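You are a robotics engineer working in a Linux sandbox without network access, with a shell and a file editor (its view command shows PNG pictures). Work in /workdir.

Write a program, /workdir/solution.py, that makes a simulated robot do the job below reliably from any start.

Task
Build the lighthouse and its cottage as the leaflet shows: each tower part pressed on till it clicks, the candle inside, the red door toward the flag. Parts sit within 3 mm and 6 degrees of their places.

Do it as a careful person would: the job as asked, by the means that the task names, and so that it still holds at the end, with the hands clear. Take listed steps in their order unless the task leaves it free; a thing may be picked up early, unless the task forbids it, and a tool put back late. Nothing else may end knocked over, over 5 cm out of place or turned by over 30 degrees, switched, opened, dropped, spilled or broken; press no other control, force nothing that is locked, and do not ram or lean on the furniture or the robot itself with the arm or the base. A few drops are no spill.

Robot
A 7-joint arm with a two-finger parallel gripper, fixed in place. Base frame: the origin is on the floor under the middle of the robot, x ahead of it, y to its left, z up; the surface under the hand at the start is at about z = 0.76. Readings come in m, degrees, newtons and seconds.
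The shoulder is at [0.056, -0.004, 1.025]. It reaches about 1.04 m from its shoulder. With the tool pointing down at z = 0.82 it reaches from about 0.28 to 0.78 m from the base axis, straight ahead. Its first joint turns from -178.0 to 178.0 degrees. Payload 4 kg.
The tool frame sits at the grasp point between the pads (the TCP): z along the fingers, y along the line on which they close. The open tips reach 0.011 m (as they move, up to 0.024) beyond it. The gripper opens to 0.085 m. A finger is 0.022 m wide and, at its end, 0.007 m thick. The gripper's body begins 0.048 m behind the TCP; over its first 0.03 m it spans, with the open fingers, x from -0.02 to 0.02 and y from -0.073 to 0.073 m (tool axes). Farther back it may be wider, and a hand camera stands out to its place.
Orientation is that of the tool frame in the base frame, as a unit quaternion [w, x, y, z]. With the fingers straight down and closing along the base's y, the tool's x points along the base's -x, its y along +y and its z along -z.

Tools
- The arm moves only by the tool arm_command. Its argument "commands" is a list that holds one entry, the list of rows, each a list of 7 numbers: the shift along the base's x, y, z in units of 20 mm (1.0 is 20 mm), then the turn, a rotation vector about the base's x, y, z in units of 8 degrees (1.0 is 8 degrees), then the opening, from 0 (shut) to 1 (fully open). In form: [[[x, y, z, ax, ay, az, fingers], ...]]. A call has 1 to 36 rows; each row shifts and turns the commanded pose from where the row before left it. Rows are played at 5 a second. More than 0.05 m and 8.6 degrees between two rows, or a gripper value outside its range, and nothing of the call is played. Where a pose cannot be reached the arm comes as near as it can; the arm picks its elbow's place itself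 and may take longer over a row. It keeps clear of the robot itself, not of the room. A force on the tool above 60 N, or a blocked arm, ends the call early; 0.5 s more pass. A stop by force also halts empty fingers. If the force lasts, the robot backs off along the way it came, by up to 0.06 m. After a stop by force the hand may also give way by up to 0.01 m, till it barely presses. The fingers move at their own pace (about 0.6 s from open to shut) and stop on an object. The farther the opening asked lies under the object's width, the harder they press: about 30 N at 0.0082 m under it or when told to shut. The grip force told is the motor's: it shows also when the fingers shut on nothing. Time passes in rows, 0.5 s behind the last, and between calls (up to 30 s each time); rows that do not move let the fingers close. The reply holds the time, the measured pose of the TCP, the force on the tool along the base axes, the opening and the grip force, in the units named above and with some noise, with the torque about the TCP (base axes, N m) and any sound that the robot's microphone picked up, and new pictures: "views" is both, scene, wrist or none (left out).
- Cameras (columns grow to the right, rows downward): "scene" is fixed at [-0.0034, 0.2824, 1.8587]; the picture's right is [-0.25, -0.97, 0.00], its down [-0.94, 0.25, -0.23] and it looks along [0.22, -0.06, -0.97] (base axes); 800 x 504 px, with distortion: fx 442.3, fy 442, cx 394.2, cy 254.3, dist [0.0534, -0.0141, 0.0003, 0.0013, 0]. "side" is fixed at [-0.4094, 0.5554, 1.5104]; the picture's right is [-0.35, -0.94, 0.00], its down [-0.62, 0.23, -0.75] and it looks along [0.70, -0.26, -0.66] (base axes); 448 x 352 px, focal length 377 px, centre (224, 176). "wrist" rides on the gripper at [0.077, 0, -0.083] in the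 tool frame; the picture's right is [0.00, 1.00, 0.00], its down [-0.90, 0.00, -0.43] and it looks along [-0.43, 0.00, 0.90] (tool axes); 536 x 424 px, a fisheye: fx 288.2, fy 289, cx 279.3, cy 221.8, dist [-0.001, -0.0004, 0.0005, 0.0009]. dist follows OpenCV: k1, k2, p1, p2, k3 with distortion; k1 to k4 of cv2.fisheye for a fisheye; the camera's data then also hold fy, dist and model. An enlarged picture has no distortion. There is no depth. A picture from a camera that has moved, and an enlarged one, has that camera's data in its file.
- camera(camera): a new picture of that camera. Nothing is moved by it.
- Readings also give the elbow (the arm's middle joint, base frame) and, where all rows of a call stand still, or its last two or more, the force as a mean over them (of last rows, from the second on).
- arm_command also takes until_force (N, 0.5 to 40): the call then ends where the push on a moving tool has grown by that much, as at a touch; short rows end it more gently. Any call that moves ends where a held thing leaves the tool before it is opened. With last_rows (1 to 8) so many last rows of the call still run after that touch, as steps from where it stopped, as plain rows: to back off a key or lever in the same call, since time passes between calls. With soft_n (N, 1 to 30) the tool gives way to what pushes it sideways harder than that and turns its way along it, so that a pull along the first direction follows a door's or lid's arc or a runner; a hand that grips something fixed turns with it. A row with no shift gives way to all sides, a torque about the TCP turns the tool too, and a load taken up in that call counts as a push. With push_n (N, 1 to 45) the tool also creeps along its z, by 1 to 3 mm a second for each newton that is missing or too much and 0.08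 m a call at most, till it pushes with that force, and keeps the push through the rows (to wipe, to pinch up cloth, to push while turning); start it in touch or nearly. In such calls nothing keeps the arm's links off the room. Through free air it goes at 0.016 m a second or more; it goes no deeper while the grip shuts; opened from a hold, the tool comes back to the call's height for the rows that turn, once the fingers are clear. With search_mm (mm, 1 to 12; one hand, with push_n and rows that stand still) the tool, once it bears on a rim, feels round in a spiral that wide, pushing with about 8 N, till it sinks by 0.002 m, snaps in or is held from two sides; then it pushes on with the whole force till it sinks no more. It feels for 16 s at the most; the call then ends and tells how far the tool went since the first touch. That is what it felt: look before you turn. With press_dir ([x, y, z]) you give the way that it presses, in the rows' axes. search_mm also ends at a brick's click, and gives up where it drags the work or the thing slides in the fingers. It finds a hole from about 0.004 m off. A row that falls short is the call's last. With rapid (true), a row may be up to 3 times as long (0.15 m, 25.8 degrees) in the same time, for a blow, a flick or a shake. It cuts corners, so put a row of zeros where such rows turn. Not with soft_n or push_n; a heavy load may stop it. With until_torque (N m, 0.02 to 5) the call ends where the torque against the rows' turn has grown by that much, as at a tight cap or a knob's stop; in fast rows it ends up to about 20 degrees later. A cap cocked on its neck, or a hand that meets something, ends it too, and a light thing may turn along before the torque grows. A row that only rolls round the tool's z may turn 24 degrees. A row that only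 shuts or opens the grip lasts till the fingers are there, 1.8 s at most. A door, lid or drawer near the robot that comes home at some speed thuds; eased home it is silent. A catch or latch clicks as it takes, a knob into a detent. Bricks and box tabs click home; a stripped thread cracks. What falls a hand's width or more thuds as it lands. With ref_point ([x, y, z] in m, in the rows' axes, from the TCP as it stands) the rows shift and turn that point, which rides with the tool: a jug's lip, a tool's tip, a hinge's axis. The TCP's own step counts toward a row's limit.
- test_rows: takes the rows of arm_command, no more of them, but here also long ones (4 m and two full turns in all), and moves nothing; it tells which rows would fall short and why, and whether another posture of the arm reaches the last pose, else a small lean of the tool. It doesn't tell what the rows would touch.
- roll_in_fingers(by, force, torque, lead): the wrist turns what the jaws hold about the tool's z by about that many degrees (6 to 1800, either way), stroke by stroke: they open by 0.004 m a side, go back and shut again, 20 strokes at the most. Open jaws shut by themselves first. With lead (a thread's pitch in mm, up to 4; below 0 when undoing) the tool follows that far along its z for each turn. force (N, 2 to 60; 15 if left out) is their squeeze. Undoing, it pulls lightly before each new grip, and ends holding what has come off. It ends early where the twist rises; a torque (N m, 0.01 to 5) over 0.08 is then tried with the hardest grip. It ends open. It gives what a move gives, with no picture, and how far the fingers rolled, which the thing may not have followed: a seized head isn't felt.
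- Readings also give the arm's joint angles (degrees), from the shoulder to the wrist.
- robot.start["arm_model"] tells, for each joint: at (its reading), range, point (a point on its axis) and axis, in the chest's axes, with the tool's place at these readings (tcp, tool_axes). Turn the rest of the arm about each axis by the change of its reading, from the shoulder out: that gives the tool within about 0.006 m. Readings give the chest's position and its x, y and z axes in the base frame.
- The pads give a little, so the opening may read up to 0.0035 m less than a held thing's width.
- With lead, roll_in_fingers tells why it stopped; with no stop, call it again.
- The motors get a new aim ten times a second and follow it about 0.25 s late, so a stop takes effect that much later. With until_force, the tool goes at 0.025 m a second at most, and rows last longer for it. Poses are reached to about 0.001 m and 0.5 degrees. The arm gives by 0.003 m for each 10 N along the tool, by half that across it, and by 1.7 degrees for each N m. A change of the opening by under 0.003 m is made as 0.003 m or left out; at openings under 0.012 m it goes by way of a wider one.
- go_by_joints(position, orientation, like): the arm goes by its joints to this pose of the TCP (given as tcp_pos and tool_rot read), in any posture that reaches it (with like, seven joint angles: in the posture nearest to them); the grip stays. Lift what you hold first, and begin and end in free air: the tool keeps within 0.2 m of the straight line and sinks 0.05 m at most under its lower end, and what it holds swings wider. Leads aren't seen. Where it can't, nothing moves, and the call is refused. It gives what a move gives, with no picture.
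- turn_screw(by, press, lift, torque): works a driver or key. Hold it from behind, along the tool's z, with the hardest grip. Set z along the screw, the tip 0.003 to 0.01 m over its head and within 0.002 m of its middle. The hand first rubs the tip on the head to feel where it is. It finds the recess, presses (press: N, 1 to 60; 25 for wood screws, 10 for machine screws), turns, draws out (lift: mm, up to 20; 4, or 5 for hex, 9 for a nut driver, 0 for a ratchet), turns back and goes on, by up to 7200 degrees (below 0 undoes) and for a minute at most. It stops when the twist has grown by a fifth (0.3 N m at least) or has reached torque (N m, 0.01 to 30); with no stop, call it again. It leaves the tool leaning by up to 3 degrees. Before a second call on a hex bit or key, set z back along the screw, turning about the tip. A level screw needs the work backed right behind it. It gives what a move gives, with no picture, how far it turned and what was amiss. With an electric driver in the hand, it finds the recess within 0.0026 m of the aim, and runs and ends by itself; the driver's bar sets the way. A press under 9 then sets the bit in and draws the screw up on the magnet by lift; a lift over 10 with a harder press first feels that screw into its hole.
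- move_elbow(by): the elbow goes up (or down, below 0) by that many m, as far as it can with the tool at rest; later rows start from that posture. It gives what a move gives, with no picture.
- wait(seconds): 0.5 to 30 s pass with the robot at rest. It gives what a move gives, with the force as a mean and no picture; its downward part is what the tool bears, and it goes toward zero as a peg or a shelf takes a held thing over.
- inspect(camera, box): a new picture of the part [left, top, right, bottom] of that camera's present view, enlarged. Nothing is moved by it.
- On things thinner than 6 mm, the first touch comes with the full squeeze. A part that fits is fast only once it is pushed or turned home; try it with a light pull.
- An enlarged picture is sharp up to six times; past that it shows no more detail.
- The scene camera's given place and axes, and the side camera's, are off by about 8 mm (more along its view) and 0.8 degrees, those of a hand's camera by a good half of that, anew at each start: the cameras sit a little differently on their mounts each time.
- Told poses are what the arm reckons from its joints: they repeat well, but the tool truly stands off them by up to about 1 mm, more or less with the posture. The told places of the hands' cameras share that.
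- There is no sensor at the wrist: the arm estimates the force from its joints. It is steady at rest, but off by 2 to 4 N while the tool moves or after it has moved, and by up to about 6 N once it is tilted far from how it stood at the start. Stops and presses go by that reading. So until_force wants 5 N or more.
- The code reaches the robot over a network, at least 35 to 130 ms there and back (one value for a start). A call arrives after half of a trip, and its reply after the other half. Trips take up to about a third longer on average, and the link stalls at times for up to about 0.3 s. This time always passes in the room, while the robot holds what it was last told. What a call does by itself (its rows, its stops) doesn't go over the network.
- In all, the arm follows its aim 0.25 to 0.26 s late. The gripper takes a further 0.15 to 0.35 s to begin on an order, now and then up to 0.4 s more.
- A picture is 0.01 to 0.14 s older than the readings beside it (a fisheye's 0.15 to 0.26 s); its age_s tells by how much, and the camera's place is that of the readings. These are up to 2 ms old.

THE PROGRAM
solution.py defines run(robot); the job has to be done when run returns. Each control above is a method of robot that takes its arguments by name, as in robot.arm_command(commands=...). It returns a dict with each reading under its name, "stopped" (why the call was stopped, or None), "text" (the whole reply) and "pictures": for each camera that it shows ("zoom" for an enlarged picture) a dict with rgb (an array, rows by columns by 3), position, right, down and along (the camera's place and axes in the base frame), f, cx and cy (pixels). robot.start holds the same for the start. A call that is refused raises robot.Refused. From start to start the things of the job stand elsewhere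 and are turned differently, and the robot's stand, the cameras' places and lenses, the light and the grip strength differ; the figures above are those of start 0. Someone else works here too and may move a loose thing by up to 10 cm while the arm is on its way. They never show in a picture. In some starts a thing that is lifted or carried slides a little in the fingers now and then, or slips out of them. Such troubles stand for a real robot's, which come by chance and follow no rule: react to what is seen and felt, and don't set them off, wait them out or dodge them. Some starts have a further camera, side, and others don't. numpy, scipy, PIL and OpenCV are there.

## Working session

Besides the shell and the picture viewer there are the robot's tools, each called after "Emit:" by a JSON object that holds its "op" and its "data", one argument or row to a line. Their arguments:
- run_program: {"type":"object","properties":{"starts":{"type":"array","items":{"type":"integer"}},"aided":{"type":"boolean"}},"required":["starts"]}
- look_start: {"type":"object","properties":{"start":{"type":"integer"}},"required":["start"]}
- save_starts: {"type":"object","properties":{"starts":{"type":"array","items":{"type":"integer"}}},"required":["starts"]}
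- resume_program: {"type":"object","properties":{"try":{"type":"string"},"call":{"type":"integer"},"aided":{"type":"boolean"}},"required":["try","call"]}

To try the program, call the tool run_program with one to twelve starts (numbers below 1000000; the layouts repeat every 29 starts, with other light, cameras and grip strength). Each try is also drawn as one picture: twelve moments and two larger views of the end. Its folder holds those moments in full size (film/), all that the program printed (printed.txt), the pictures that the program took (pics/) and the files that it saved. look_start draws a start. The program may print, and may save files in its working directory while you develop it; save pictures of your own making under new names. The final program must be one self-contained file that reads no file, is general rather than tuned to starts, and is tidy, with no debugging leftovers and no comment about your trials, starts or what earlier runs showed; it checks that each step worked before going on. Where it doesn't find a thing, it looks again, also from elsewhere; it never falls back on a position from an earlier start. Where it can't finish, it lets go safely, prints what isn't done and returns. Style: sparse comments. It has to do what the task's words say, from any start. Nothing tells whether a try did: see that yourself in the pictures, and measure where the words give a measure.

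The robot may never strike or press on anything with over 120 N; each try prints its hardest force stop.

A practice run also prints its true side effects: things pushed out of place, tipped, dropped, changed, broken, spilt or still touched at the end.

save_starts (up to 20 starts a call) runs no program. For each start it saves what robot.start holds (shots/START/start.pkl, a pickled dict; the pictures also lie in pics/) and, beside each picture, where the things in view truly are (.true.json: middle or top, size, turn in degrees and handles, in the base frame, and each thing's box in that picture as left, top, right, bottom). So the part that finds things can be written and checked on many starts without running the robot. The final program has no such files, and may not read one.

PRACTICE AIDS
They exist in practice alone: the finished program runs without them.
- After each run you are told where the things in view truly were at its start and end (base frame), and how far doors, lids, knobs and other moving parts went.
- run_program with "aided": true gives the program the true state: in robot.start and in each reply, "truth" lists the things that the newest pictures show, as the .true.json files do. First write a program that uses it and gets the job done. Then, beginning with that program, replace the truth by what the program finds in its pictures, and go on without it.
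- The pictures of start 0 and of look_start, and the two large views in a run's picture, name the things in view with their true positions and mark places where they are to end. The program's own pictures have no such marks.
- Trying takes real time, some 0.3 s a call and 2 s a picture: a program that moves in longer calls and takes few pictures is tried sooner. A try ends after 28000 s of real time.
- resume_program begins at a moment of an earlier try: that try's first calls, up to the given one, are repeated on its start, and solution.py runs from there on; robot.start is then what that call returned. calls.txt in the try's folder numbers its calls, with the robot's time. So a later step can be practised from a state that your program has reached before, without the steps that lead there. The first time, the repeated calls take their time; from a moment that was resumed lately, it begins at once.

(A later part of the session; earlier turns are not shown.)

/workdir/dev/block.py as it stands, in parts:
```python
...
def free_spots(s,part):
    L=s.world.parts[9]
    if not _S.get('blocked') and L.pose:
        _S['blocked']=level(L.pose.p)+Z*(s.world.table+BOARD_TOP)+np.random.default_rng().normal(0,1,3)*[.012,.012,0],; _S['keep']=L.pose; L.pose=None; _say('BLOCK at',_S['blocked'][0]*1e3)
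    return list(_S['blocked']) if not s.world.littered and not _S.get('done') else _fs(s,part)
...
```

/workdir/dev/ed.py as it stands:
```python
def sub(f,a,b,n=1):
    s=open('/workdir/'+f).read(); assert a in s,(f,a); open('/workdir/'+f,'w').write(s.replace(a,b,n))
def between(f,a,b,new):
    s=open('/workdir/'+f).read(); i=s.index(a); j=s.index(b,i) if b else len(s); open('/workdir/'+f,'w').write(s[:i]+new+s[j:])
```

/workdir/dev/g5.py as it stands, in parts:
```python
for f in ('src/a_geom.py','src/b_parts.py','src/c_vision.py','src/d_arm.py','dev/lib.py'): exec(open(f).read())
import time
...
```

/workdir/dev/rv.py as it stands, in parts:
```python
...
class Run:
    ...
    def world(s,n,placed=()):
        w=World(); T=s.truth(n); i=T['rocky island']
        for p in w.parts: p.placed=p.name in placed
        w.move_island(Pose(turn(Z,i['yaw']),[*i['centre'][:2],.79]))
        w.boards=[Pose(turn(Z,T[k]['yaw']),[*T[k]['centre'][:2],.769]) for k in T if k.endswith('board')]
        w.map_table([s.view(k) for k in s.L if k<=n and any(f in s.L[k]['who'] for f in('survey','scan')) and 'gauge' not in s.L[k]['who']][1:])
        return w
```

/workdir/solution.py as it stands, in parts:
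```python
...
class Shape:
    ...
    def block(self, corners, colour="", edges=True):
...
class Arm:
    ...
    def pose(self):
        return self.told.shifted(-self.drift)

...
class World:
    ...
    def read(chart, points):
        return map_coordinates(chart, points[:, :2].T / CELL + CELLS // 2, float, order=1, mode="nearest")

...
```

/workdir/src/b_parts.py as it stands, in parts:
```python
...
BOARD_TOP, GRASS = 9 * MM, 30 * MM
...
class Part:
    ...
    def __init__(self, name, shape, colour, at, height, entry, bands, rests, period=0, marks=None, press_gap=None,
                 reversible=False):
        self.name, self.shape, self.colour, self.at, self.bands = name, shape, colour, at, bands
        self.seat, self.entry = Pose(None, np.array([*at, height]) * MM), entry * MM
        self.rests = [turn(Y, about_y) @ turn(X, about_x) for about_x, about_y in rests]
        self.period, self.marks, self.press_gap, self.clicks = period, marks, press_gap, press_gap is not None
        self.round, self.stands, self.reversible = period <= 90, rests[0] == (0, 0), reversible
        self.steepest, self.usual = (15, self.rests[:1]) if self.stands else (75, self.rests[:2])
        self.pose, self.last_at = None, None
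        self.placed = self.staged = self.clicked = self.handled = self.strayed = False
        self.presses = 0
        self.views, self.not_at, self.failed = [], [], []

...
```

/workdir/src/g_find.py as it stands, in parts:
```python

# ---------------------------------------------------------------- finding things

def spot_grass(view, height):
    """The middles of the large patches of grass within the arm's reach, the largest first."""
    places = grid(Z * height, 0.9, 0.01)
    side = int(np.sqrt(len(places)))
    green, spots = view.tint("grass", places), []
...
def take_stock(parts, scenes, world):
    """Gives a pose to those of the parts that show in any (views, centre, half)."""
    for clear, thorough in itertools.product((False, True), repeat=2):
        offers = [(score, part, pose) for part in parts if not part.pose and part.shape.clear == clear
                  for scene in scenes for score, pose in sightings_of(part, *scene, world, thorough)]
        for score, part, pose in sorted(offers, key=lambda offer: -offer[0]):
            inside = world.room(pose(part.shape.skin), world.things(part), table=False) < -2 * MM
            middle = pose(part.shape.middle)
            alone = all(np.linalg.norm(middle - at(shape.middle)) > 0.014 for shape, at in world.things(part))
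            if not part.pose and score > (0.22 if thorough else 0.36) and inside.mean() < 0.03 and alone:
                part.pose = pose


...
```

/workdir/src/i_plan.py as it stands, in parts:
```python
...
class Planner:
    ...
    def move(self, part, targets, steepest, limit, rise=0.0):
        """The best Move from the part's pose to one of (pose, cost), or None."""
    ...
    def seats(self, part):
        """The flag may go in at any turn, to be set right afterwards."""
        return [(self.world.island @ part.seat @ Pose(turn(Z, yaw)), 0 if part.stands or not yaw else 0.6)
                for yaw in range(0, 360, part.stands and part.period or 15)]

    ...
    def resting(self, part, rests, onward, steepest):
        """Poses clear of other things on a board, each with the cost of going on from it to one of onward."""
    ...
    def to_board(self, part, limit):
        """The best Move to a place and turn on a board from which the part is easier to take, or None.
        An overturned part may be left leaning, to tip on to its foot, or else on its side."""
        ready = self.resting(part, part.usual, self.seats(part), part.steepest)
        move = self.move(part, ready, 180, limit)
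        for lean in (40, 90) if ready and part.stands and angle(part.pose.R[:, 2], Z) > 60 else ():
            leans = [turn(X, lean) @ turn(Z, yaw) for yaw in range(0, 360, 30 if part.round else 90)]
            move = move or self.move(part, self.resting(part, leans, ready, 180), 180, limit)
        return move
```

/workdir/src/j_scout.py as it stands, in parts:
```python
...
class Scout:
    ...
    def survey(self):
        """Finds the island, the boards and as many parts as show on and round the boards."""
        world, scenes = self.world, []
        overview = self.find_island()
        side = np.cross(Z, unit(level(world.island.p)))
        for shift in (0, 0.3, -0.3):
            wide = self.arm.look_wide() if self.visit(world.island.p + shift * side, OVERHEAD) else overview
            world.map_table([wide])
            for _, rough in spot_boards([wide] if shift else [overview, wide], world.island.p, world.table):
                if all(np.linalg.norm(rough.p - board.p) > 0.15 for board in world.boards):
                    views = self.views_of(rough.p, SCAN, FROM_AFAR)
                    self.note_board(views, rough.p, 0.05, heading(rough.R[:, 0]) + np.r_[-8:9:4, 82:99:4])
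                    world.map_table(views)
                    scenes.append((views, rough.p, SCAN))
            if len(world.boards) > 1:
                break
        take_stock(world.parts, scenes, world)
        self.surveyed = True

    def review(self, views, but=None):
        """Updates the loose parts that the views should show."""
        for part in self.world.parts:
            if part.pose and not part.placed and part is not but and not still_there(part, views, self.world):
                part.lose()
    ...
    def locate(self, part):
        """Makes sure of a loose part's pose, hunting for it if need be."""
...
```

Emit:
{"op": "run_program", "data": {
  "starts": [5032,1104,2154,2126,2054,2080,2086,2002],
  "aided": true
}}

```text
start 5032: the program ran to its end; ended at 225 s after 122 calls; force stops 0; side effects: none; picture: runs/057_start5032/film.png
truly, at the start (base frame, m): rocky island middle [0.463, 0.439, 0.78], turned -38.0 degrees; battery candle middle [0.667, 0.255, 0.785], turned 140.0 degrees; white cottage middle [0.719, 0.09, 0.787], turned -37.0 degrees; blue cottage roof middle [0.758, 0.15, 0.782], turned 117.0 degrees; yellow flag pole middle [0.785, 0.232, 0.773], turned -22.0 degrees; large white storey middle [0.366, 0.617, 0.788], turned -101.0 degrees; large red storey middle [0.131, 0.715, 0.788], turned 77.0 degrees; small white storey middle [0.191, 0.577, 0.786], turned -87.0 degrees; small red storey middle [0.257, 0.523, 0.786], turned -111.0 degrees; blue gallery middle [0.259, 0.662, 0.781], turned -79.0 degrees; clear lantern middle [0.624, 0.296, 0.788], turned -150.0 degrees; red dome middle [0.631, 0.149, 0.788], turned -8.0 degrees; cottage board middle [0.687, 0.232, 0.775], turned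 -46.0 degrees
truly, at the end (base frame, m): rocky island middle [0.463, 0.439, 0.78], turned -38.0 degrees; battery candle middle [0.667, 0.255, 0.785], turned 140.0 degrees; white cottage middle [0.719, 0.09, 0.787], turned -37.0 degrees; blue cottage roof middle [0.758, 0.15, 0.782], turned 117.0 degrees; yellow flag pole middle [0.458, 0.379, 0.822], turned -39.0 degrees; large white storey middle [0.366, 0.617, 0.788], turned -101.0 degrees; large red storey middle [0.131, 0.715, 0.788], turned 77.0 degrees; small white storey middle [0.191, 0.577, 0.786], turned -87.0 degrees; small red storey middle [0.257, 0.523, 0.786], turned -111.0 degrees; blue gallery middle [0.259, 0.662, 0.781], turned -79.0 degrees; clear lantern middle [0.624, 0.296, 0.788], turned -150.0 degrees; red dome middle [0.631, 0.149, 0.788], turned -8.0 degrees; cottage board middle [0.687, 0.232, 0.775], turned -46.0 degrees; lighthouse leaflet middle [0.664, 0.636, 0.893], turned -45.0 degrees; tower board middle [0.259, 0.694, 0.764], turned -42.0 degrees

start 1104: the program ran to its end; ended at 219 s after 127 calls; force stops 0; side effects: none; picture: runs/057_start1104/film.png
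truly, at the start (base frame, m): rocky island middle [0.373, 0.472, 0.78], turned -45.0 degrees; battery candle middle [0.425, 0.252, 0.785], turned -173.0 degrees; white cottage middle [0.556, 0.271, 0.787], turned 146.0 degrees; blue cottage roof middle [0.64, 0.078, 0.779], turned 42.0 degrees; yellow flag pole middle [0.663, 0.16, 0.773], turned -138.0 degrees; large white storey middle [0.229, 0.631, 0.788], turned -50.0 degrees; large red storey middle [0.167, 0.532, 0.788], turned -135.0 degrees; small white storey middle [0.101, 0.723, 0.788], turned -102.0 degrees; small red storey middle [0.095, 0.591, 0.788], turned -149.0 degrees; blue gallery middle [0.135, 0.65, 0.781], turned -50.0 degrees; clear lantern middle [0.562, 0.372, 0.788], turned -72.0 degrees; red dome middle [0.666, 0.236, 0.788], turned -53.0 degrees; tower board middle [0.135, 0.65, 0.764], turned -50.0 degrees
truly, at the end (base frame, m): rocky island middle [0.373, 0.472, 0.78], turned -45.0 degrees; battery candle middle [0.425, 0.252, 0.785], turned -173.0 degrees; white cottage middle [0.556, 0.271, 0.787], turned 146.0 degrees; blue cottage roof middle [0.64, 0.078, 0.779], turned 42.0 degrees; yellow flag pole middle [0.361, 0.414, 0.822], turned -45.0 degrees; large white storey middle [0.229, 0.631, 0.788], turned -50.0 degrees; large red storey middle [0.167, 0.532, 0.788], turned -135.0 degrees; small white storey middle [0.101, 0.723, 0.788], turned -102.0 degrees; small red storey middle [0.095, 0.591, 0.788], turned -149.0 degrees; blue gallery middle [0.135, 0.65, 0.781], turned -50.0 degrees; clear lantern middle [0.562, 0.372, 0.788], turned -72.0 degrees; red dome middle [0.666, 0.236, 0.788], turned -53.0 degrees; cottage board middle [0.578, 0.221, 0.775], turned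 -47.0 degrees; lighthouse leaflet middle [0.558, 0.601, 0.893], turned -45.0 degrees; tower board middle [0.135, 0.65, 0.764], turned -50.0 degrees

start 2154: the program ran to its end; ended at 331 s after 199 calls; force stops 0; side effects: none; picture: runs/057_start2154/film.png
truly, at the start (base frame, m): rocky island middle [0.369, 0.513, 0.78], turned -47.0 degrees; battery candle middle [0.613, 0.242, 0.785], turned -54.0 degrees; white cottage middle [0.553, 0.432, 0.787], turned -65.0 degrees; blue cottage roof middle [0.643, 0.165, 0.781], turned -104.0 degrees; yellow flag pole middle [0.629, 0.362, 0.77], turned 92.0 degrees; large white storey middle [0.26, 0.709, 0.788], turned -42.0 degrees; large red storey middle [0.016, 0.717, 0.788], turned -65.0 degrees; small white storey middle [0.161, 0.783, 0.788], turned 101.0 degrees; small red storey middle [0.208, 0.612, 0.788], turned 124.0 degrees; blue gallery middle [0.116, 0.656, 0.781], turned 122.0 degrees; clear lantern middle [0.533, 0.314, 0.788], turned 36.0 degrees; red dome middle [0.502, 0.206, 0.788], turned 1.0 degrees
truly, at the end (base frame, m): rocky island middle [0.369, 0.513, 0.78], turned -47.0 degrees; battery candle middle [0.613, 0.242, 0.785], turned -54.0 degrees; white cottage middle [0.553, 0.432, 0.787], turned -65.0 degrees; blue cottage roof middle [0.643, 0.165, 0.781], turned -104.0 degrees; yellow flag pole middle [0.354, 0.455, 0.822], turned -46.0 degrees; large white storey middle [0.26, 0.709, 0.788], turned -42.0 degrees; large red storey middle [0.016, 0.717, 0.788], turned -65.0 degrees; small white storey middle [0.161, 0.783, 0.788], turned 101.0 degrees; small red storey middle [0.208, 0.612, 0.788], turned 124.0 degrees; blue gallery middle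 [0.116, 0.656, 0.781], turned 122.0 degrees; clear lantern middle [0.533, 0.314, 0.788], turned 36.0 degrees; red dome middle [0.502, 0.206, 0.788], turned 1.0 degrees; cottage board middle [0.561, 0.283, 0.775], turned -49.0 degrees; lighthouse leaflet middle [0.558, 0.672, 0.893], turned -45.0 degrees; tower board middle [0.164, 0.715, 0.764], turned -42.0 degrees

start 2126: the program ran to its end; ended at 191 s after 101 calls; force stops 0; side effects: none; picture: runs/057_start2126/film.png
truly, at the start (base frame, m): rocky island middle [0.505, 0.349, 0.78], turned 140.0 degrees; battery candle middle [0.606, 0.103, 0.785], turned -120.0 degrees; white cottage middle [0.769, 0.139, 0.787], turned 78.0 degrees; blue cottage roof middle [0.788, 0.013, 0.782], turned 170.0 degrees; yellow flag pole middle [0.891, 0.105, 0.764], turned 119.0 degrees; large white storey middle [0.414, 0.517, 0.787], turned -70.0 degrees; large red storey middle [0.128, 0.614, 0.788], turned 63.0 degrees; small white storey middle [0.233, 0.673, 0.788], turned -92.0 degrees; small red storey middle [0.163, 0.545, 0.788], turned -127.0 degrees; blue gallery middle [0.309, 0.579, 0.781], turned -170.0 degrees; clear lantern middle [0.72, 0.252, 0.788], turned -127.0 degrees; red dome middle [0.673, 0.094, 0.788], turned -45.0 degrees; cottage board middle [0.726, 0.14, 0.775], turned -45.0 degrees
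truly, at the end (base frame, m): rocky island middle [0.505, 0.349, 0.78], turned 140.0 degrees; battery candle middle [0.606, 0.103, 0.785], turned -120.0 degrees; white cottage middle [0.769, 0.139, 0.787], turned 78.0 degrees; blue cottage roof middle [0.788, 0.013, 0.782], turned 170.0 degrees; yellow flag pole middle [0.512, 0.408, 0.822], turned 139.0 degrees; large white storey middle [0.414, 0.517, 0.787], turned -70.0 degrees; large red storey middle [0.128, 0.614, 0.788], turned 63.0 degrees; small white storey middle [0.233, 0.673, 0.788], turned -92.0 degrees; small red storey middle [0.163, 0.545, 0.788], turned -127.0 degrees; blue gallery middle [0.309, 0.579, 0.781], turned -170.0 degrees; clear lantern middle [0.72, 0.252, 0.788], turned -127.0 degrees; red dome middle [0.673, 0.094, 0.788], turned -45.0 degrees; lighthouse leaflet middle [0.7, 0.53, 0.893], turned -45.0 degrees; tower board middle [0.28, 0.585, 0.764], turned -45.0 degrees; cottage board middle [0.726, 0.14, 0.775], turned -45.0 degrees; striped menu card middle [0.415, 0.778, 0.802], turned -10.0 degrees

start 2054: the program ran to its end; ended at 338 s after 152 calls; force stops 0; side effects: none; picture: runs/057_start2054/film.png
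truly, at the start (base frame, m): rocky island middle [0.417, 0.436, 0.78], turned -126.0 degrees; battery candle middle [0.573, 0.115, 0.785], turned -41.0 degrees; white cottage middle [0.624, 0.257, 0.787], turned 3.0 degrees; blue cottage roof middle [0.645, 0.105, 0.782], turned 60.0 degrees; yellow flag pole middle [0.799, 0.201, 0.776], turned -174.0 degrees; large white storey middle [0.281, 0.658, 0.788], turned -45.0 degrees; large red storey middle [0.067, 0.693, 0.788], turned -82.0 degrees; small white storey middle [0.128, 0.786, 0.788], turned 40.0 degrees; small red storey middle [0.211, 0.526, 0.788], turned -22.0 degrees; blue gallery middle [0.154, 0.624, 0.781], turned -113.0 degrees; clear lantern middle [0.542, 0.324, 0.788], turned -1.0 degrees; red dome middle [0.543, 0.2, 0.788], turned 150.0 degrees; tower board middle [0.185, 0.669, 0.764], turned -45.0 degrees
truly, at the end (base frame, m): rocky island middle [0.417, 0.436, 0.78], turned -126.0 degrees; battery candle middle [0.573, 0.115, 0.785], turned -41.0 degrees; white cottage middle [0.624, 0.257, 0.787], turned 3.0 degrees; blue cottage roof middle [0.645, 0.105, 0.782], turned 60.0 degrees; yellow flag pole middle [0.799, 0.201, 0.776], turned -174.0 degrees; large white storey middle [0.281, 0.658, 0.788], turned -45.0 degrees; large red storey middle [0.067, 0.693, 0.788], turned -82.0 degrees; small white storey middle [0.128, 0.786, 0.788], turned 40.0 degrees; small red storey middle [0.211, 0.526, 0.788], turned -22.0 degrees; blue gallery middle [0.154, 0.624, 0.781], turned -113.0 degrees; clear lantern middle [0.542, 0.324, 0.788], turned -1.0 degrees; red dome middle [0.543, 0.2, 0.788], turned 150.0 degrees; cottage board middle [0.616, 0.239, 0.775], turned -46.0 degrees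; striped menu card middle [0.871, 0.3, 0.799], turned -76.0 degrees; wrapped lifebuoy biscuit middle [0.976, 0.218, 0.831], turned -74.0 degrees; wrapped lifebuoy biscuit middle [0.977, 0.219, 0.813], turned -77.0 degrees

start 2080: the program ran to its end; ended at 173 s after 96 calls; force stops 0; side effects: none; picture: runs/057_start2080/film.png
truly, at the start (base frame, m): rocky island middle [0.419, 0.288, 0.78], turned -137.0 degrees; battery candle middle [0.781, 0.104, 0.785], turned 24.0 degrees; white cottage middle [0.624, 0.112, 0.787], turned 141.0 degrees; blue cottage roof middle [0.722, -0.074, 0.78], turned -31.0 degrees; yellow flag pole middle [0.756, 0.205, 0.764], turned 35.0 degrees; large white storey middle [0.324, 0.46, 0.788], turned 67.0 degrees; large red storey middle [0.099, 0.549, 0.788], turned 56.0 degrees; small white storey middle [0.157, 0.639, 0.786], turned 128.0 degrees; small red storey middle [0.147, 0.416, 0.788], turned -158.0 degrees; blue gallery middle [0.222, 0.503, 0.781], turned -48.0 degrees; clear lantern middle [0.582, 0.164, 0.788], turned 35.0 degrees; red dome middle [0.588, 0.05, 0.788], turned 120.0 degrees; lighthouse leaflet middle [0.629, 0.46, 0.893], turned -45.0 degrees; cottage board middle [0.655, 0.069, 0.775], turned -45.0 degrees
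truly, at the end (base frame, m): rocky island middle [0.419, 0.288, 0.78], turned -137.0 degrees; battery candle middle [0.781, 0.104, 0.785], turned 24.0 degrees; white cottage middle [0.624, 0.112, 0.787], turned 141.0 degrees; blue cottage roof middle [0.722, -0.074, 0.78], turned -31.0 degrees; yellow flag pole middle [0.361, 0.303, 0.822], turned -138.0 degrees; large white storey middle [0.324, 0.46, 0.788], turned 67.0 degrees; large red storey middle [0.099, 0.549, 0.788], turned 56.0 degrees; small white storey middle [0.157, 0.639, 0.786], turned 128.0 degrees; small red storey middle [0.147, 0.416, 0.788], turned -158.0 degrees; blue gallery middle [0.222, 0.503, 0.781], turned -48.0 degrees; clear lantern middle [0.582, 0.164, 0.788], turned 35.0 degrees; red dome middle [0.588, 0.05, 0.788], turned 120.0 degrees; tower board middle [0.222, 0.503, 0.764], turned -48.0 degrees; lighthouse leaflet middle [0.629, 0.46, 0.893], turned -45.0 degrees; cottage board middle [0.655, 0.069, 0.775], turned -45.0 degrees

start 2086: the program ran to its end; ended at 222 s after 122 calls; force stops 0; side effects: none; picture: runs/057_start2086/film.png
truly, at the start (base frame, m): rocky island middle [0.395, 0.417, 0.78], turned -132.0 degrees; battery candle middle [0.515, 0.248, 0.785], turned 82.0 degrees; white cottage middle [0.619, 0.171, 0.787], turned 108.0 degrees; blue cottage roof middle [0.587, 0.068, 0.782], turned 155.0 degrees; yellow flag pole middle [0.481, 0.302, 0.772], turned 115.0 degrees; large white storey middle [0.26, 0.63, 0.788], turned -42.0 degrees; large red storey middle [0.089, 0.747, 0.788], turned -94.0 degrees; small white storey middle [0.112, 0.605, 0.788], turned -149.0 degrees; small red storey middle [0.16, 0.524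, 0.788], turned 175.0 degrees; blue gallery middle [0.013, 0.66, 0.781], turned 159.0 degrees; clear lantern middle [0.547, 0.359, 0.788], turned 25.0 degrees; red dome middle [0.482, 0.173, 0.788], turned -94.0 degrees; tower board middle [0.166, 0.657, 0.764], turned -44.0 degrees
truly, at the end (base frame, m): rocky island middle [0.395, 0.417, 0.78], turned -132.0 degrees; battery candle middle [0.515, 0.248, 0.785], turned 82.0 degrees; white cottage middle [0.619, 0.171, 0.787], turned 108.0 degrees; blue cottage roof middle [0.587, 0.068, 0.782], turned 155.0 degrees; yellow flag pole middle [0.335, 0.426, 0.822], turned -134.0 degrees; large white storey middle [0.26, 0.63, 0.788], turned -42.0 degrees; large red storey middle [0.089, 0.747, 0.788], turned -94.0 degrees; small white storey middle [0.112, 0.605, 0.788], turned -149.0 degrees; small red storey middle [0.16, 0.524, 0.788], turned 175.0 degrees; blue gallery middle [0.013, 0.66, 0.781], turned 159.0 degrees; clear lantern middle [0.547, 0.359, 0.788], turned 25.0 degrees; red dome middle [0.482, 0.173, 0.788], turned -94.0 degrees; lighthouse leaflet middle [0.558, 0.601, 0.893], turned -45.0 degrees; cottage board middle [0.571, 0.205, 0.775], turned -50.0 degrees; tower board middle [0.166, 0.657, 0.764], turned -44.0 degrees

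start 2002: the program ran to its end; ended at 210 s after 119 calls; force stops 0; side effects: none; picture: runs/057_start2002/film.png
truly, at the start (base frame, m): rocky island middle [0.479, 0.396, 0.78], turned -37.0 degrees; battery candle middle [0.66, 0.108, 0.785], turned 155.0 degrees; white cottage middle [0.689, 0.198, 0.787], turned -149.0 degrees; blue cottage roof middle [0.724, 0.036, 0.782], turned 50.0 degrees; yellow flag pole middle [0.791, 0.105, 0.77], turned 72.0 degrees; large white storey middle [0.351, 0.623, 0.788], turned -43.0 degrees; large red storey middle [0.198, 0.643, 0.788], turned 170.0 degrees; small white storey middle [0.161, 0.722, 0.788], turned -149.0 degrees; small red storey middle [0.298, 0.467, 0.787], turned -80.0 degrees; blue gallery middle [0.175, 0.529, 0.779], turned -133.0 degrees; clear lantern middle [0.717, 0.287, 0.788], turned 13.0 degrees; red dome middle [0.587, 0.12, 0.788], turned -135.0 degrees
truly, at the end (base frame, m): rocky island middle [0.479, 0.396, 0.78], turned -37.0 degrees; battery candle middle [0.66, 0.108, 0.785], turned 155.0 degrees; white cottage middle [0.689, 0.198, 0.787], turned -149.0 degrees; blue cottage roof middle [0.724, 0.036, 0.782], turned 50.0 degrees; yellow flag pole middle [0.475, 0.337, 0.822], turned -36.0 degrees; large white storey middle [0.351, 0.623, 0.788], turned -43.0 degrees; large red storey middle [0.198, 0.643, 0.788], turned 170.0 degrees; small white storey middle [0.161, 0.722, 0.788], turned -149.0 degrees; small red storey middle [0.298, 0.467, 0.787], turned -80.0 degrees; blue gallery middle [0.175, 0.529, 0.779], turned -133.0 degrees; clear lantern middle [0.717, 0.287, 0.788], turned 13.0 degrees; red dome middle [0.587, 0.12, 0.788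], turned -135.0 degrees; cottage board middle [0.691, 0.175, 0.775], turned -45.0 degrees; lighthouse leaflet middle [0.664, 0.566, 0.893], turned -45.0 degrees; tower board middle [0.255, 0.631, 0.764], turned -43.0 degrees
```

```bash
cd /workdir && for d in runs/057_*; do echo $d; grep -h "BLOCK\|LITTER\|TROUBLE\|scan\|RESTAGED\|LOST\|Trace\|heard" $d/printed.txt | cut -c1-130; done; grep -v '^$' runs/057_start2054/printed.txt | head -40 | cut -c1-200
```

```text
runs/057_start1104
  40   84 BLOCK at [551.9 385.8 769.8]
  40   84 BLOCK given up
  53  105  LITTER 0 [559.  156.5 784.4]
  63  120  RESTAGED flag
runs/057_start2002
  39   82 BLOCK at [717.6 298.3 769.4]
  39   82 BLOCK given up
  54  108  LITTER 0 [613.6 186.2 783.9]
  64  121  RESTAGED flag
runs/057_start2054
  38   84 BLOCK at [540.7 325.8 768.9]
  38   84 BLOCK given up
  38   84 TROUBLE in attempt : the fingers cannot get round it
  44   98 TROUBLE in attempt : the fingers cannot get round it
  50  112 TROUBLE in attempt : the fingers cannot get round it
  56  126 TROUBLE in attempt : the fingers cannot get round it
  62  140 TROUBLE in attempt : the fingers cannot get round it
  68  154 TROUBLE in attempt : the fingers cannot get round it
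  74  167 TROUBLE in attempt : the fingers cannot get round it
  80  180 TROUBLE in attempt : the fingers cannot get round it
  86  193 TROUBLE in attempt : the fingers cannot get round it
  92  207 TROUBLE in attempt : the fingers cannot get round it
  98  220 TROUBLE in attempt : the fingers cannot get round it
 104  233 TROUBLE in attempt : the fingers cannot get round it
 110  246 TROUBLE in attempt : the fingers cannot get round it
 116  259 TROUBLE in attempt : the fingers cannot get round it
 122  272 TROUBLE in attempt : the fingers cannot get round it
 128  285 TROUBLE in attempt : the fingers cannot get round it
 134  299 TROUBLE in attempt : the fingers cannot get round it
 140  312 TROUBLE in attempt : the fingers cannot get round it
 146  325 TROUBLE in attempt : the fingers cannot get round it
 152  338 TROUBLE in attempt : the fingers cannot get round it
runs/057_start2080
  40   86 BLOCK at [583.4 141.8 769.4]
  40   86 BLOCK given up
  51  106  LITTER 0 [676.3 188.8 783.8]
  61  119  RESTAGED flag
runs/057_start2086
  38   80 BLOCK at [536.  371.6 769.2]
  38   80 BLOCK given up
  50  102  LITTER 0 [624.7 278.6 783.8]
  60  115  RESTAGED flag
runs/057_start2126
  42   96 BLOCK at [737.7 259.7 768.8]
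  42   96 BLOCK given up
  54  119  LITTER 0 [290.1 469.1 784.2]
  64  133  RESTAGED flag
runs/057_start2154
  38   80 BLOCK at [447.9 440.1 768.9]
  38   80 BLOCK given up
  51  100  LITTER 468 [504.1 327.7 783.4]
  68  124  scan [522.3 325.7 773.6] []
  68  124 TROUBLE in attempt : something lies where it was to be put
  86  154  LITTER 204 [592.2 317.6 783.8]
 103  178  scan [573.4 318.1 773.6] []
 103  178 TROUBLE in attempt : something lies where it was to be put
 123  209  LITTER 0 [451.9 321.2 783. ]
 133  222  RESTAGED flag
 139  232  LOST lantern
runs/057_start5032
  38   83 BLOCK at [620.1 277.6 769.3]
  38   83 BLOCK given up
  50  105  LITTER 0 [566.2 237.5 783.8]
  60  119  RESTAGED flag
  17   24 gauge True [-1.3 -0.9 -0.1] -0.0 cast [-2.5  5.8] mount [-0.2  0.5 -0.1] [ 2.4 -3.3 -0. ]
  32   44 survey 111s boards 2 holder True missing []
  32   44 == flag
  38   84  confirm flag True d[0.1 0.7 0.2] tilt 90.1/90 yaw -174/-174.0 0.54
  38   84 BLOCK at [540.7 325.8 768.9]
  38   84  to_board NONE 0.4s
  38   84 BLOCK given up
  38   84  to_board NONE 0.6s
  38   84  to_board NONE 0.5s
  38   84 TROUBLE in attempt : the fingers cannot get round it
  38   84 == flag
  44   98  confirm flag True d[ 0.5  0.3 -0.5] tilt 90.1/90 yaw -174/-174.0 0.55
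  44   98  to_board NONE 0.4s
  44   98  to_board NONE 0.5s
  44   98 TROUBLE in attempt : the fingers cannot get round it
  44   98 == flag
  50  112  confirm flag True d[ 0.2  0.4 -0.1] tilt 90.1/90 yaw -174/-174.0 0.55
  50  112  to_board NONE 0.4s
  50  112  to_board NONE 0.5s
  50  112 TROUBLE in attempt : the fingers cannot get round it
  50  112 == flag
  56  126  confirm flag True d[0.2 0.4 0.1] tilt 90.2/90 yaw -174/-174.0 0.53
  56  126  to_board NONE 0.5s
  56  126  to_board NONE 0.5s
  56  126 TROUBLE in attempt : the fingers cannot get round it
  56  126 == flag
  62  140  confirm flag True d[ 0.3  0.4 -0.1] tilt 90.0/90 yaw -174/-174.0 0.55
  62  140  to_board NONE 0.5s
  62  140  to_board NONE 0.5s
  62  140 TROUBLE in attempt : the fingers cannot get round it
  62  140 == flag
  68  154  confirm flag True d[ 0.4  0.5 -0.1] tilt 90.1/90 yaw -174/-174.0 0.54
  68  154  to_board NONE 0.4s
  68  154  to_board NONE 0.4s
  68  154 TROUBLE in attempt : the fingers cannot get round it
  68  154 == flag
  74  167  confirm flag True d[ 0.2  0.5 -0.3] tilt 90.1/90 yaw -174/-174.0 0.55
  74  167  to_board NONE 0.4s
  74  167  to_board NONE 0.4s
  74  167 TROUBLE in attempt : the fingers cannot get round it
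```

```bash
cd /workdir && cat > /tmp/e.py <<'E'
exec(open('/workdir/dev/ed.py').read())
sub('src/g_find.py','''# ---------------------------------------------------------------- finding things

''','''# ---------------------------------------------------------------- finding things

SURE, LIKELY = 0.36, 0.22


''')
sub('src/g_find.py','''(0.22 if thorough else 0.36) and inside.mean() < 0.03 and alone:
                part.pose = pose''','''(LIKELY if thorough else SURE) and inside.mean() < 0.03 and alone:
                part.pose, part.doubtful = pose, score < SURE''')
sub('src/b_parts.py','''self.handled = self.strayed = False''','''self.handled = self.strayed = self.doubtful = False''')
sub('src/j_scout.py','''        self.surveyed = True
''','''        self.surveyed = True
        for part in world.parts:
            if part.doubtful or not part.pose:
                with contextlib.suppress(Trouble):
                    self.locate(part)
''')
sub('src/j_scout.py','''"""Finds the island, the boards and as many parts as show on and round the boards."""''','''"""Finds the island, the boards and the parts."""''')
sub('src/i_plan.py','''        move = self.move(part, ready, 180, limit)
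''','''        move = self.move(part, ready, 180, limit)
        if not move and not part.stands:
            return self.move(part, self.resting(part, part.rests, self.seats(part), part.steepest), 180, limit)
''')
sub('dev/block.py','Z*(s.world.table+BOARD_TOP)','Z*min(s.world.boards,key=lambda b:np.linalg.norm(b.p-L.pose.p)).p[2]')
E
python3 /tmp/e.py; ./mk.sh; awk 'length>120{print FILENAME": "FNR}' src/*.py; cat dev/block.py >> solution.py; python3 -m py_compile solution.py
```

```text
src/k_job.py: 122
```

Emit:
{"op": "run_program", "data": {
  "starts": [5032,2154,2054,2080,2086,2002],
  "aided": true
}}

```text
start 5032: the program ran to its end; ended at 441 s after 246 calls; force stops 0; side effects: none; picture: runs/058_start5032/film.png
truly, at the start (base frame, m): rocky island middle [0.463, 0.439, 0.78], turned -38.0 degrees; battery candle middle [0.667, 0.255, 0.785], turned 140.0 degrees; white cottage middle [0.719, 0.09, 0.787], turned -37.0 degrees; blue cottage roof middle [0.758, 0.15, 0.782], turned 117.0 degrees; yellow flag pole middle [0.785, 0.232, 0.773], turned -22.0 degrees; large white storey middle [0.366, 0.617, 0.788], turned -101.0 degrees; large red storey middle [0.131, 0.715, 0.788], turned 77.0 degrees; small white storey middle [0.191, 0.577, 0.786], turned -87.0 degrees; small red storey middle [0.257, 0.523, 0.786], turned -111.0 degrees; blue gallery middle [0.259, 0.662, 0.781], turned -79.0 degrees; clear lantern middle [0.624, 0.296, 0.788], turned -150.0 degrees; red dome middle [0.631, 0.149, 0.788], turned -8.0 degrees; cottage board middle [0.687, 0.232, 0.775], turned -46.0 degrees
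truly, at the end (base frame, m): rocky island middle [0.463, 0.439, 0.78], turned -38.0 degrees; battery candle middle [0.667, 0.255, 0.785], turned 140.0 degrees; white cottage middle [0.719, 0.09, 0.787], turned -37.0 degrees; blue cottage roof middle [0.758, 0.15, 0.782], turned 117.0 degrees; yellow flag pole middle [0.458, 0.379, 0.822], turned -38.0 degrees; large white storey middle [0.366, 0.617, 0.788], turned -101.0 degrees; large red storey middle [0.131, 0.715, 0.788], turned 77.0 degrees; small white storey middle [0.191, 0.577, 0.786], turned -87.0 degrees; small red storey middle [0.257, 0.523, 0.786], turned -111.0 degrees; blue gallery middle [0.259, 0.662, 0.781], turned -79.0 degrees; clear lantern middle [0.624, 0.296, 0.788], turned -150.0 degrees; red dome middle [0.631, 0.149, 0.788], turned -8.0 degrees; cottage board middle [0.687, 0.232, 0.775], turned -46.0 degrees; lighthouse leaflet middle [0.664, 0.636, 0.893], turned -45.0 degrees; tower board middle [0.259, 0.694, 0.764], turned -42.0 degrees

start 2154: the program ran to its end; ended at 437 s after 246 calls; force stops 0; side effects: none; picture: runs/058_start2154/film.png
truly, at the start (base frame, m): rocky island middle [0.369, 0.513, 0.78], turned -47.0 degrees; battery candle middle [0.613, 0.242, 0.785], turned -54.0 degrees; white cottage middle [0.553, 0.432, 0.787], turned -65.0 degrees; blue cottage roof middle [0.643, 0.165, 0.781], turned -104.0 degrees; yellow flag pole middle [0.629, 0.362, 0.77], turned 92.0 degrees; large white storey middle [0.26, 0.709, 0.788], turned -42.0 degrees; large red storey middle [0.016, 0.717, 0.788], turned -65.0 degrees; small white storey middle [0.161, 0.783, 0.788], turned 101.0 degrees; small red storey middle [0.208,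 0.612, 0.788], turned 124.0 degrees; blue gallery middle [0.116, 0.656, 0.781], turned 122.0 degrees; clear lantern middle [0.533, 0.314, 0.788], turned 36.0 degrees; red dome middle [0.502, 0.206, 0.788], turned 1.0 degrees
truly, at the end (base frame, m): rocky island middle [0.369, 0.513, 0.78], turned -47.0 degrees; battery candle middle [0.613, 0.242, 0.785], turned -54.0 degrees; white cottage middle [0.553, 0.432, 0.787], turned -65.0 degrees; blue cottage roof middle [0.643, 0.165, 0.781], turned -104.0 degrees; yellow flag pole middle [0.354, 0.455, 0.822], turned -49.0 degrees; large white storey middle [0.26, 0.709, 0.788], turned -42.0 degrees; large red storey middle [0.016, 0.717, 0.788], turned -65.0 degrees; small white storey middle [0.161, 0.783, 0.788], turned 101.0 degrees; small red storey middle [0.208, 0.612, 0.788], turned 124.0 degrees; blue gallery middle [0.116, 0.656, 0.781], turned 122.0 degrees; clear lantern middle [0.533, 0.314, 0.788], turned 36.0 degrees; red dome middle [0.502, 0.206, 0.788], turned 1.0 degrees; cottage board middle [0.561, 0.283, 0.775], turned -49.0 degrees; lighthouse leaflet middle [0.558, 0.672, 0.893], turned -45.0 degrees; tower board middle [0.164, 0.715, 0.764], turned -42.0 degrees

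start 2054: the program ran to its end; ended at 261 s after 140 calls; force stops 0; side effects: none; picture: runs/058_start2054/film.png
truly, at the start (base frame, m): rocky island middle [0.417, 0.436, 0.78], turned -126.0 degrees; battery candle middle [0.573, 0.115, 0.785], turned -41.0 degrees; white cottage middle [0.624, 0.257, 0.787], turned 3.0 degrees; blue cottage roof middle [0.645, 0.105, 0.782], turned 60.0 degrees; yellow flag pole middle [0.799, 0.201, 0.776], turned -174.0 degrees; large white storey middle [0.281, 0.658, 0.788], turned -45.0 degrees; large red storey middle [0.067, 0.693, 0.788], turned -82.0 degrees; small white storey middle [0.128, 0.786, 0.788], turned 40.0 degrees; small red storey middle [0.211, 0.526, 0.788], turned -22.0 degrees; blue gallery middle [0.154, 0.624, 0.781], turned -113.0 degrees; clear lantern middle [0.542, 0.324, 0.788], turned -1.0 degrees; red dome middle [0.543, 0.2, 0.788], turned 150.0 degrees; tower board middle [0.185, 0.669, 0.764], turned -45.0 degrees
truly, at the end (base frame, m): rocky island middle [0.417, 0.436, 0.78], turned -126.0 degrees; battery candle middle [0.572, 0.116, 0.785], turned -41.0 degrees; white cottage middle [0.623, 0.257, 0.787], turned 3.0 degrees; blue cottage roof middle [0.644, 0.106, 0.782], turned 60.0 degrees; yellow flag pole middle [0.358, 0.439, 0.822], turned -126.0 degrees; large white storey middle [0.281, 0.658, 0.788], turned -45.0 degrees; large red storey middle [0.067, 0.693, 0.788], turned -82.0 degrees; small white storey middle [0.128, 0.786, 0.788], turned 40.0 degrees; small red storey middle [0.211, 0.526, 0.788], turned -22.0 degrees; blue gallery middle [0.154, 0.624, 0.781], turned -113.0 degrees; clear lantern middle [0.541, 0.324, 0.788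], turned -1.0 degrees; red dome middle [0.542, 0.2, 0.788], turned 150.0 degrees; cottage board middle [0.615, 0.24, 0.775], turned -46.0 degrees; tower board middle [0.185, 0.669, 0.764], turned -45.0 degrees; lighthouse leaflet middle [0.594, 0.636, 0.893], turned -45.0 degrees

start 2080: the program ran to its end; ended at 251 s after 137 calls; force stops 0; side effects: none; picture: runs/058_start2080/film.png
truly, at the start (base frame, m): rocky island middle [0.419, 0.288, 0.78], turned -137.0 degrees; battery candle middle [0.781, 0.104, 0.785], turned 24.0 degrees; white cottage middle [0.624, 0.112, 0.787], turned 141.0 degrees; blue cottage roof middle [0.722, -0.074, 0.78], turned -31.0 degrees; yellow flag pole middle [0.756, 0.205, 0.764], turned 35.0 degrees; large white storey middle [0.324, 0.46, 0.788], turned 67.0 degrees; large red storey middle [0.099, 0.549, 0.788], turned 56.0 degrees; small white storey middle [0.157, 0.639, 0.786], turned 128.0 degrees; small red storey middle [0.147, 0.416, 0.788], turned -158.0 degrees; blue gallery middle [0.222, 0.503, 0.781], turned -48.0 degrees; clear lantern middle [0.582, 0.164, 0.788], turned 35.0 degrees; red dome middle [0.588, 0.05, 0.788], turned 120.0 degrees; lighthouse leaflet middle [0.629, 0.46, 0.893], turned -45.0 degrees; cottage board middle [0.655, 0.069, 0.775], turned -45.0 degrees
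truly, at the end (base frame, m): rocky island middle [0.419, 0.288, 0.78], turned -137.0 degrees; battery candle middle [0.781, 0.104, 0.785], turned 24.0 degrees; white cottage middle [0.624, 0.112, 0.787], turned 141.0 degrees; blue cottage roof middle [0.722, -0.074, 0.78], turned -31.0 degrees; yellow flag pole middle [0.36, 0.303, 0.822], turned -139.0 degrees; large white storey middle [0.324, 0.46, 0.788], turned 67.0 degrees; large red storey middle [0.099, 0.549, 0.788], turned 56.0 degrees; small white storey middle [0.157, 0.639, 0.786], turned 128.0 degrees; small red storey middle [0.147, 0.416, 0.788], turned -158.0 degrees; blue gallery middle [0.222, 0.503, 0.781], turned -48.0 degrees; clear lantern middle [0.582, 0.164, 0.788], turned 35.0 degrees; red dome middle [0.588, 0.05, 0.788], turned 120.0 degrees; tower board middle [0.222, 0.503, 0.764], turned -48.0 degrees; lighthouse leaflet middle [0.629, 0.46, 0.893], turned -45.0 degrees; cottage board middle [0.655, 0.069, 0.775], turned -45.0 degrees

start 2086: the program ran to its end; ended at 275 s after 158 calls; force stops 0; side effects: none; picture: runs/058_start2086/film.png
truly, at the start (base frame, m): rocky island middle [0.395, 0.417, 0.78], turned -132.0 degrees; battery candle middle [0.515, 0.248, 0.785], turned 82.0 degrees; white cottage middle [0.619, 0.171, 0.787], turned 108.0 degrees; blue cottage roof middle [0.587, 0.068, 0.782], turned 155.0 degrees; yellow flag pole middle [0.481, 0.302, 0.772], turned 115.0 degrees; large white storey middle [0.26, 0.63, 0.788], turned -42.0 degrees; large red storey middle [0.089, 0.747, 0.788], turned -94.0 degrees; small white storey middle [0.112, 0.605, 0.788], turned -149.0 degrees; small red storey middle [0.16, 0.524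, 0.788], turned 175.0 degrees; blue gallery middle [0.013, 0.66, 0.781], turned 159.0 degrees; clear lantern middle [0.547, 0.359, 0.788], turned 25.0 degrees; red dome middle [0.482, 0.173, 0.788], turned -94.0 degrees; tower board middle [0.166, 0.657, 0.764], turned -44.0 degrees
truly, at the end (base frame, m): rocky island middle [0.395, 0.417, 0.78], turned -132.0 degrees; battery candle middle [0.515, 0.248, 0.785], turned 82.0 degrees; white cottage middle [0.619, 0.171, 0.787], turned 108.0 degrees; blue cottage roof middle [0.587, 0.068, 0.782], turned 155.0 degrees; yellow flag pole middle [0.336, 0.425, 0.822], turned -132.0 degrees; large white storey middle [0.26, 0.63, 0.788], turned -42.0 degrees; large red storey middle [0.089, 0.747, 0.788], turned -94.0 degrees; small white storey middle [0.112, 0.605, 0.788], turned -149.0 degrees; small red storey middle [0.16, 0.524, 0.788], turned 175.0 degrees; blue gallery middle [0.013, 0.66, 0.781], turned 159.0 degrees; clear lantern middle [0.547, 0.359, 0.788], turned 25.0 degrees; red dome middle [0.482, 0.173, 0.788], turned -94.0 degrees; lighthouse leaflet middle [0.558, 0.601, 0.893], turned -45.0 degrees; cottage board middle [0.571, 0.205, 0.775], turned -50.0 degrees; tower board middle [0.166, 0.657, 0.764], turned -44.0 degrees

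start 2002: the program ran to its end; ended at 479 s after 276 calls; force stops 0; side effects: none; picture: runs/058_start2002/film.png
truly, at the start (base frame, m): rocky island middle [0.479, 0.396, 0.78], turned -37.0 degrees; battery candle middle [0.66, 0.108, 0.785], turned 155.0 degrees; white cottage middle [0.689, 0.198, 0.787], turned -149.0 degrees; blue cottage roof middle [0.724, 0.036, 0.782], turned 50.0 degrees; yellow flag pole middle [0.791, 0.105, 0.77], turned 72.0 degrees; large white storey middle [0.351, 0.623, 0.788], turned -43.0 degrees; large red storey middle [0.198, 0.643, 0.788], turned 170.0 degrees; small white storey middle [0.161, 0.722, 0.788], turned -149.0 degrees; small red storey middle [0.298, 0.467, 0.787], turned -80.0 degrees; blue gallery middle [0.175, 0.529, 0.779], turned -133.0 degrees; clear lantern middle [0.717, 0.287, 0.788], turned 13.0 degrees; red dome middle [0.587, 0.12, 0.788], turned -135.0 degrees
truly, at the end (base frame, m): rocky island middle [0.479, 0.396, 0.78], turned -37.0 degrees; battery candle middle [0.661, 0.108, 0.785], turned 155.0 degrees; white cottage middle [0.69, 0.198, 0.787], turned -150.0 degrees; blue cottage roof middle [0.724, 0.036, 0.782], turned 50.0 degrees; yellow flag pole middle [0.475, 0.337, 0.822], turned -37.0 degrees; large white storey middle [0.351, 0.623, 0.788], turned -43.0 degrees; large red storey middle [0.198, 0.643, 0.788], turned 170.0 degrees; small white storey middle [0.161, 0.722, 0.788], turned -149.0 degrees; small red storey middle [0.298, 0.467, 0.787], turned -80.0 degrees; blue gallery middle [0.175, 0.529, 0.779], turned -133.0 degrees; clear lantern middle [0.73, 0.288, 0.788], turned 21.0 degrees; red dome middle [0.587, 0.12, 0.788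], turned -135.0 degrees; cottage board middle [0.691, 0.175, 0.775], turned -45.0 degrees; lighthouse leaflet middle [0.664, 0.566, 0.893], turned -45.0 degrees; tower board middle [0.255, 0.631, 0.764], turned -43.0 degrees
```

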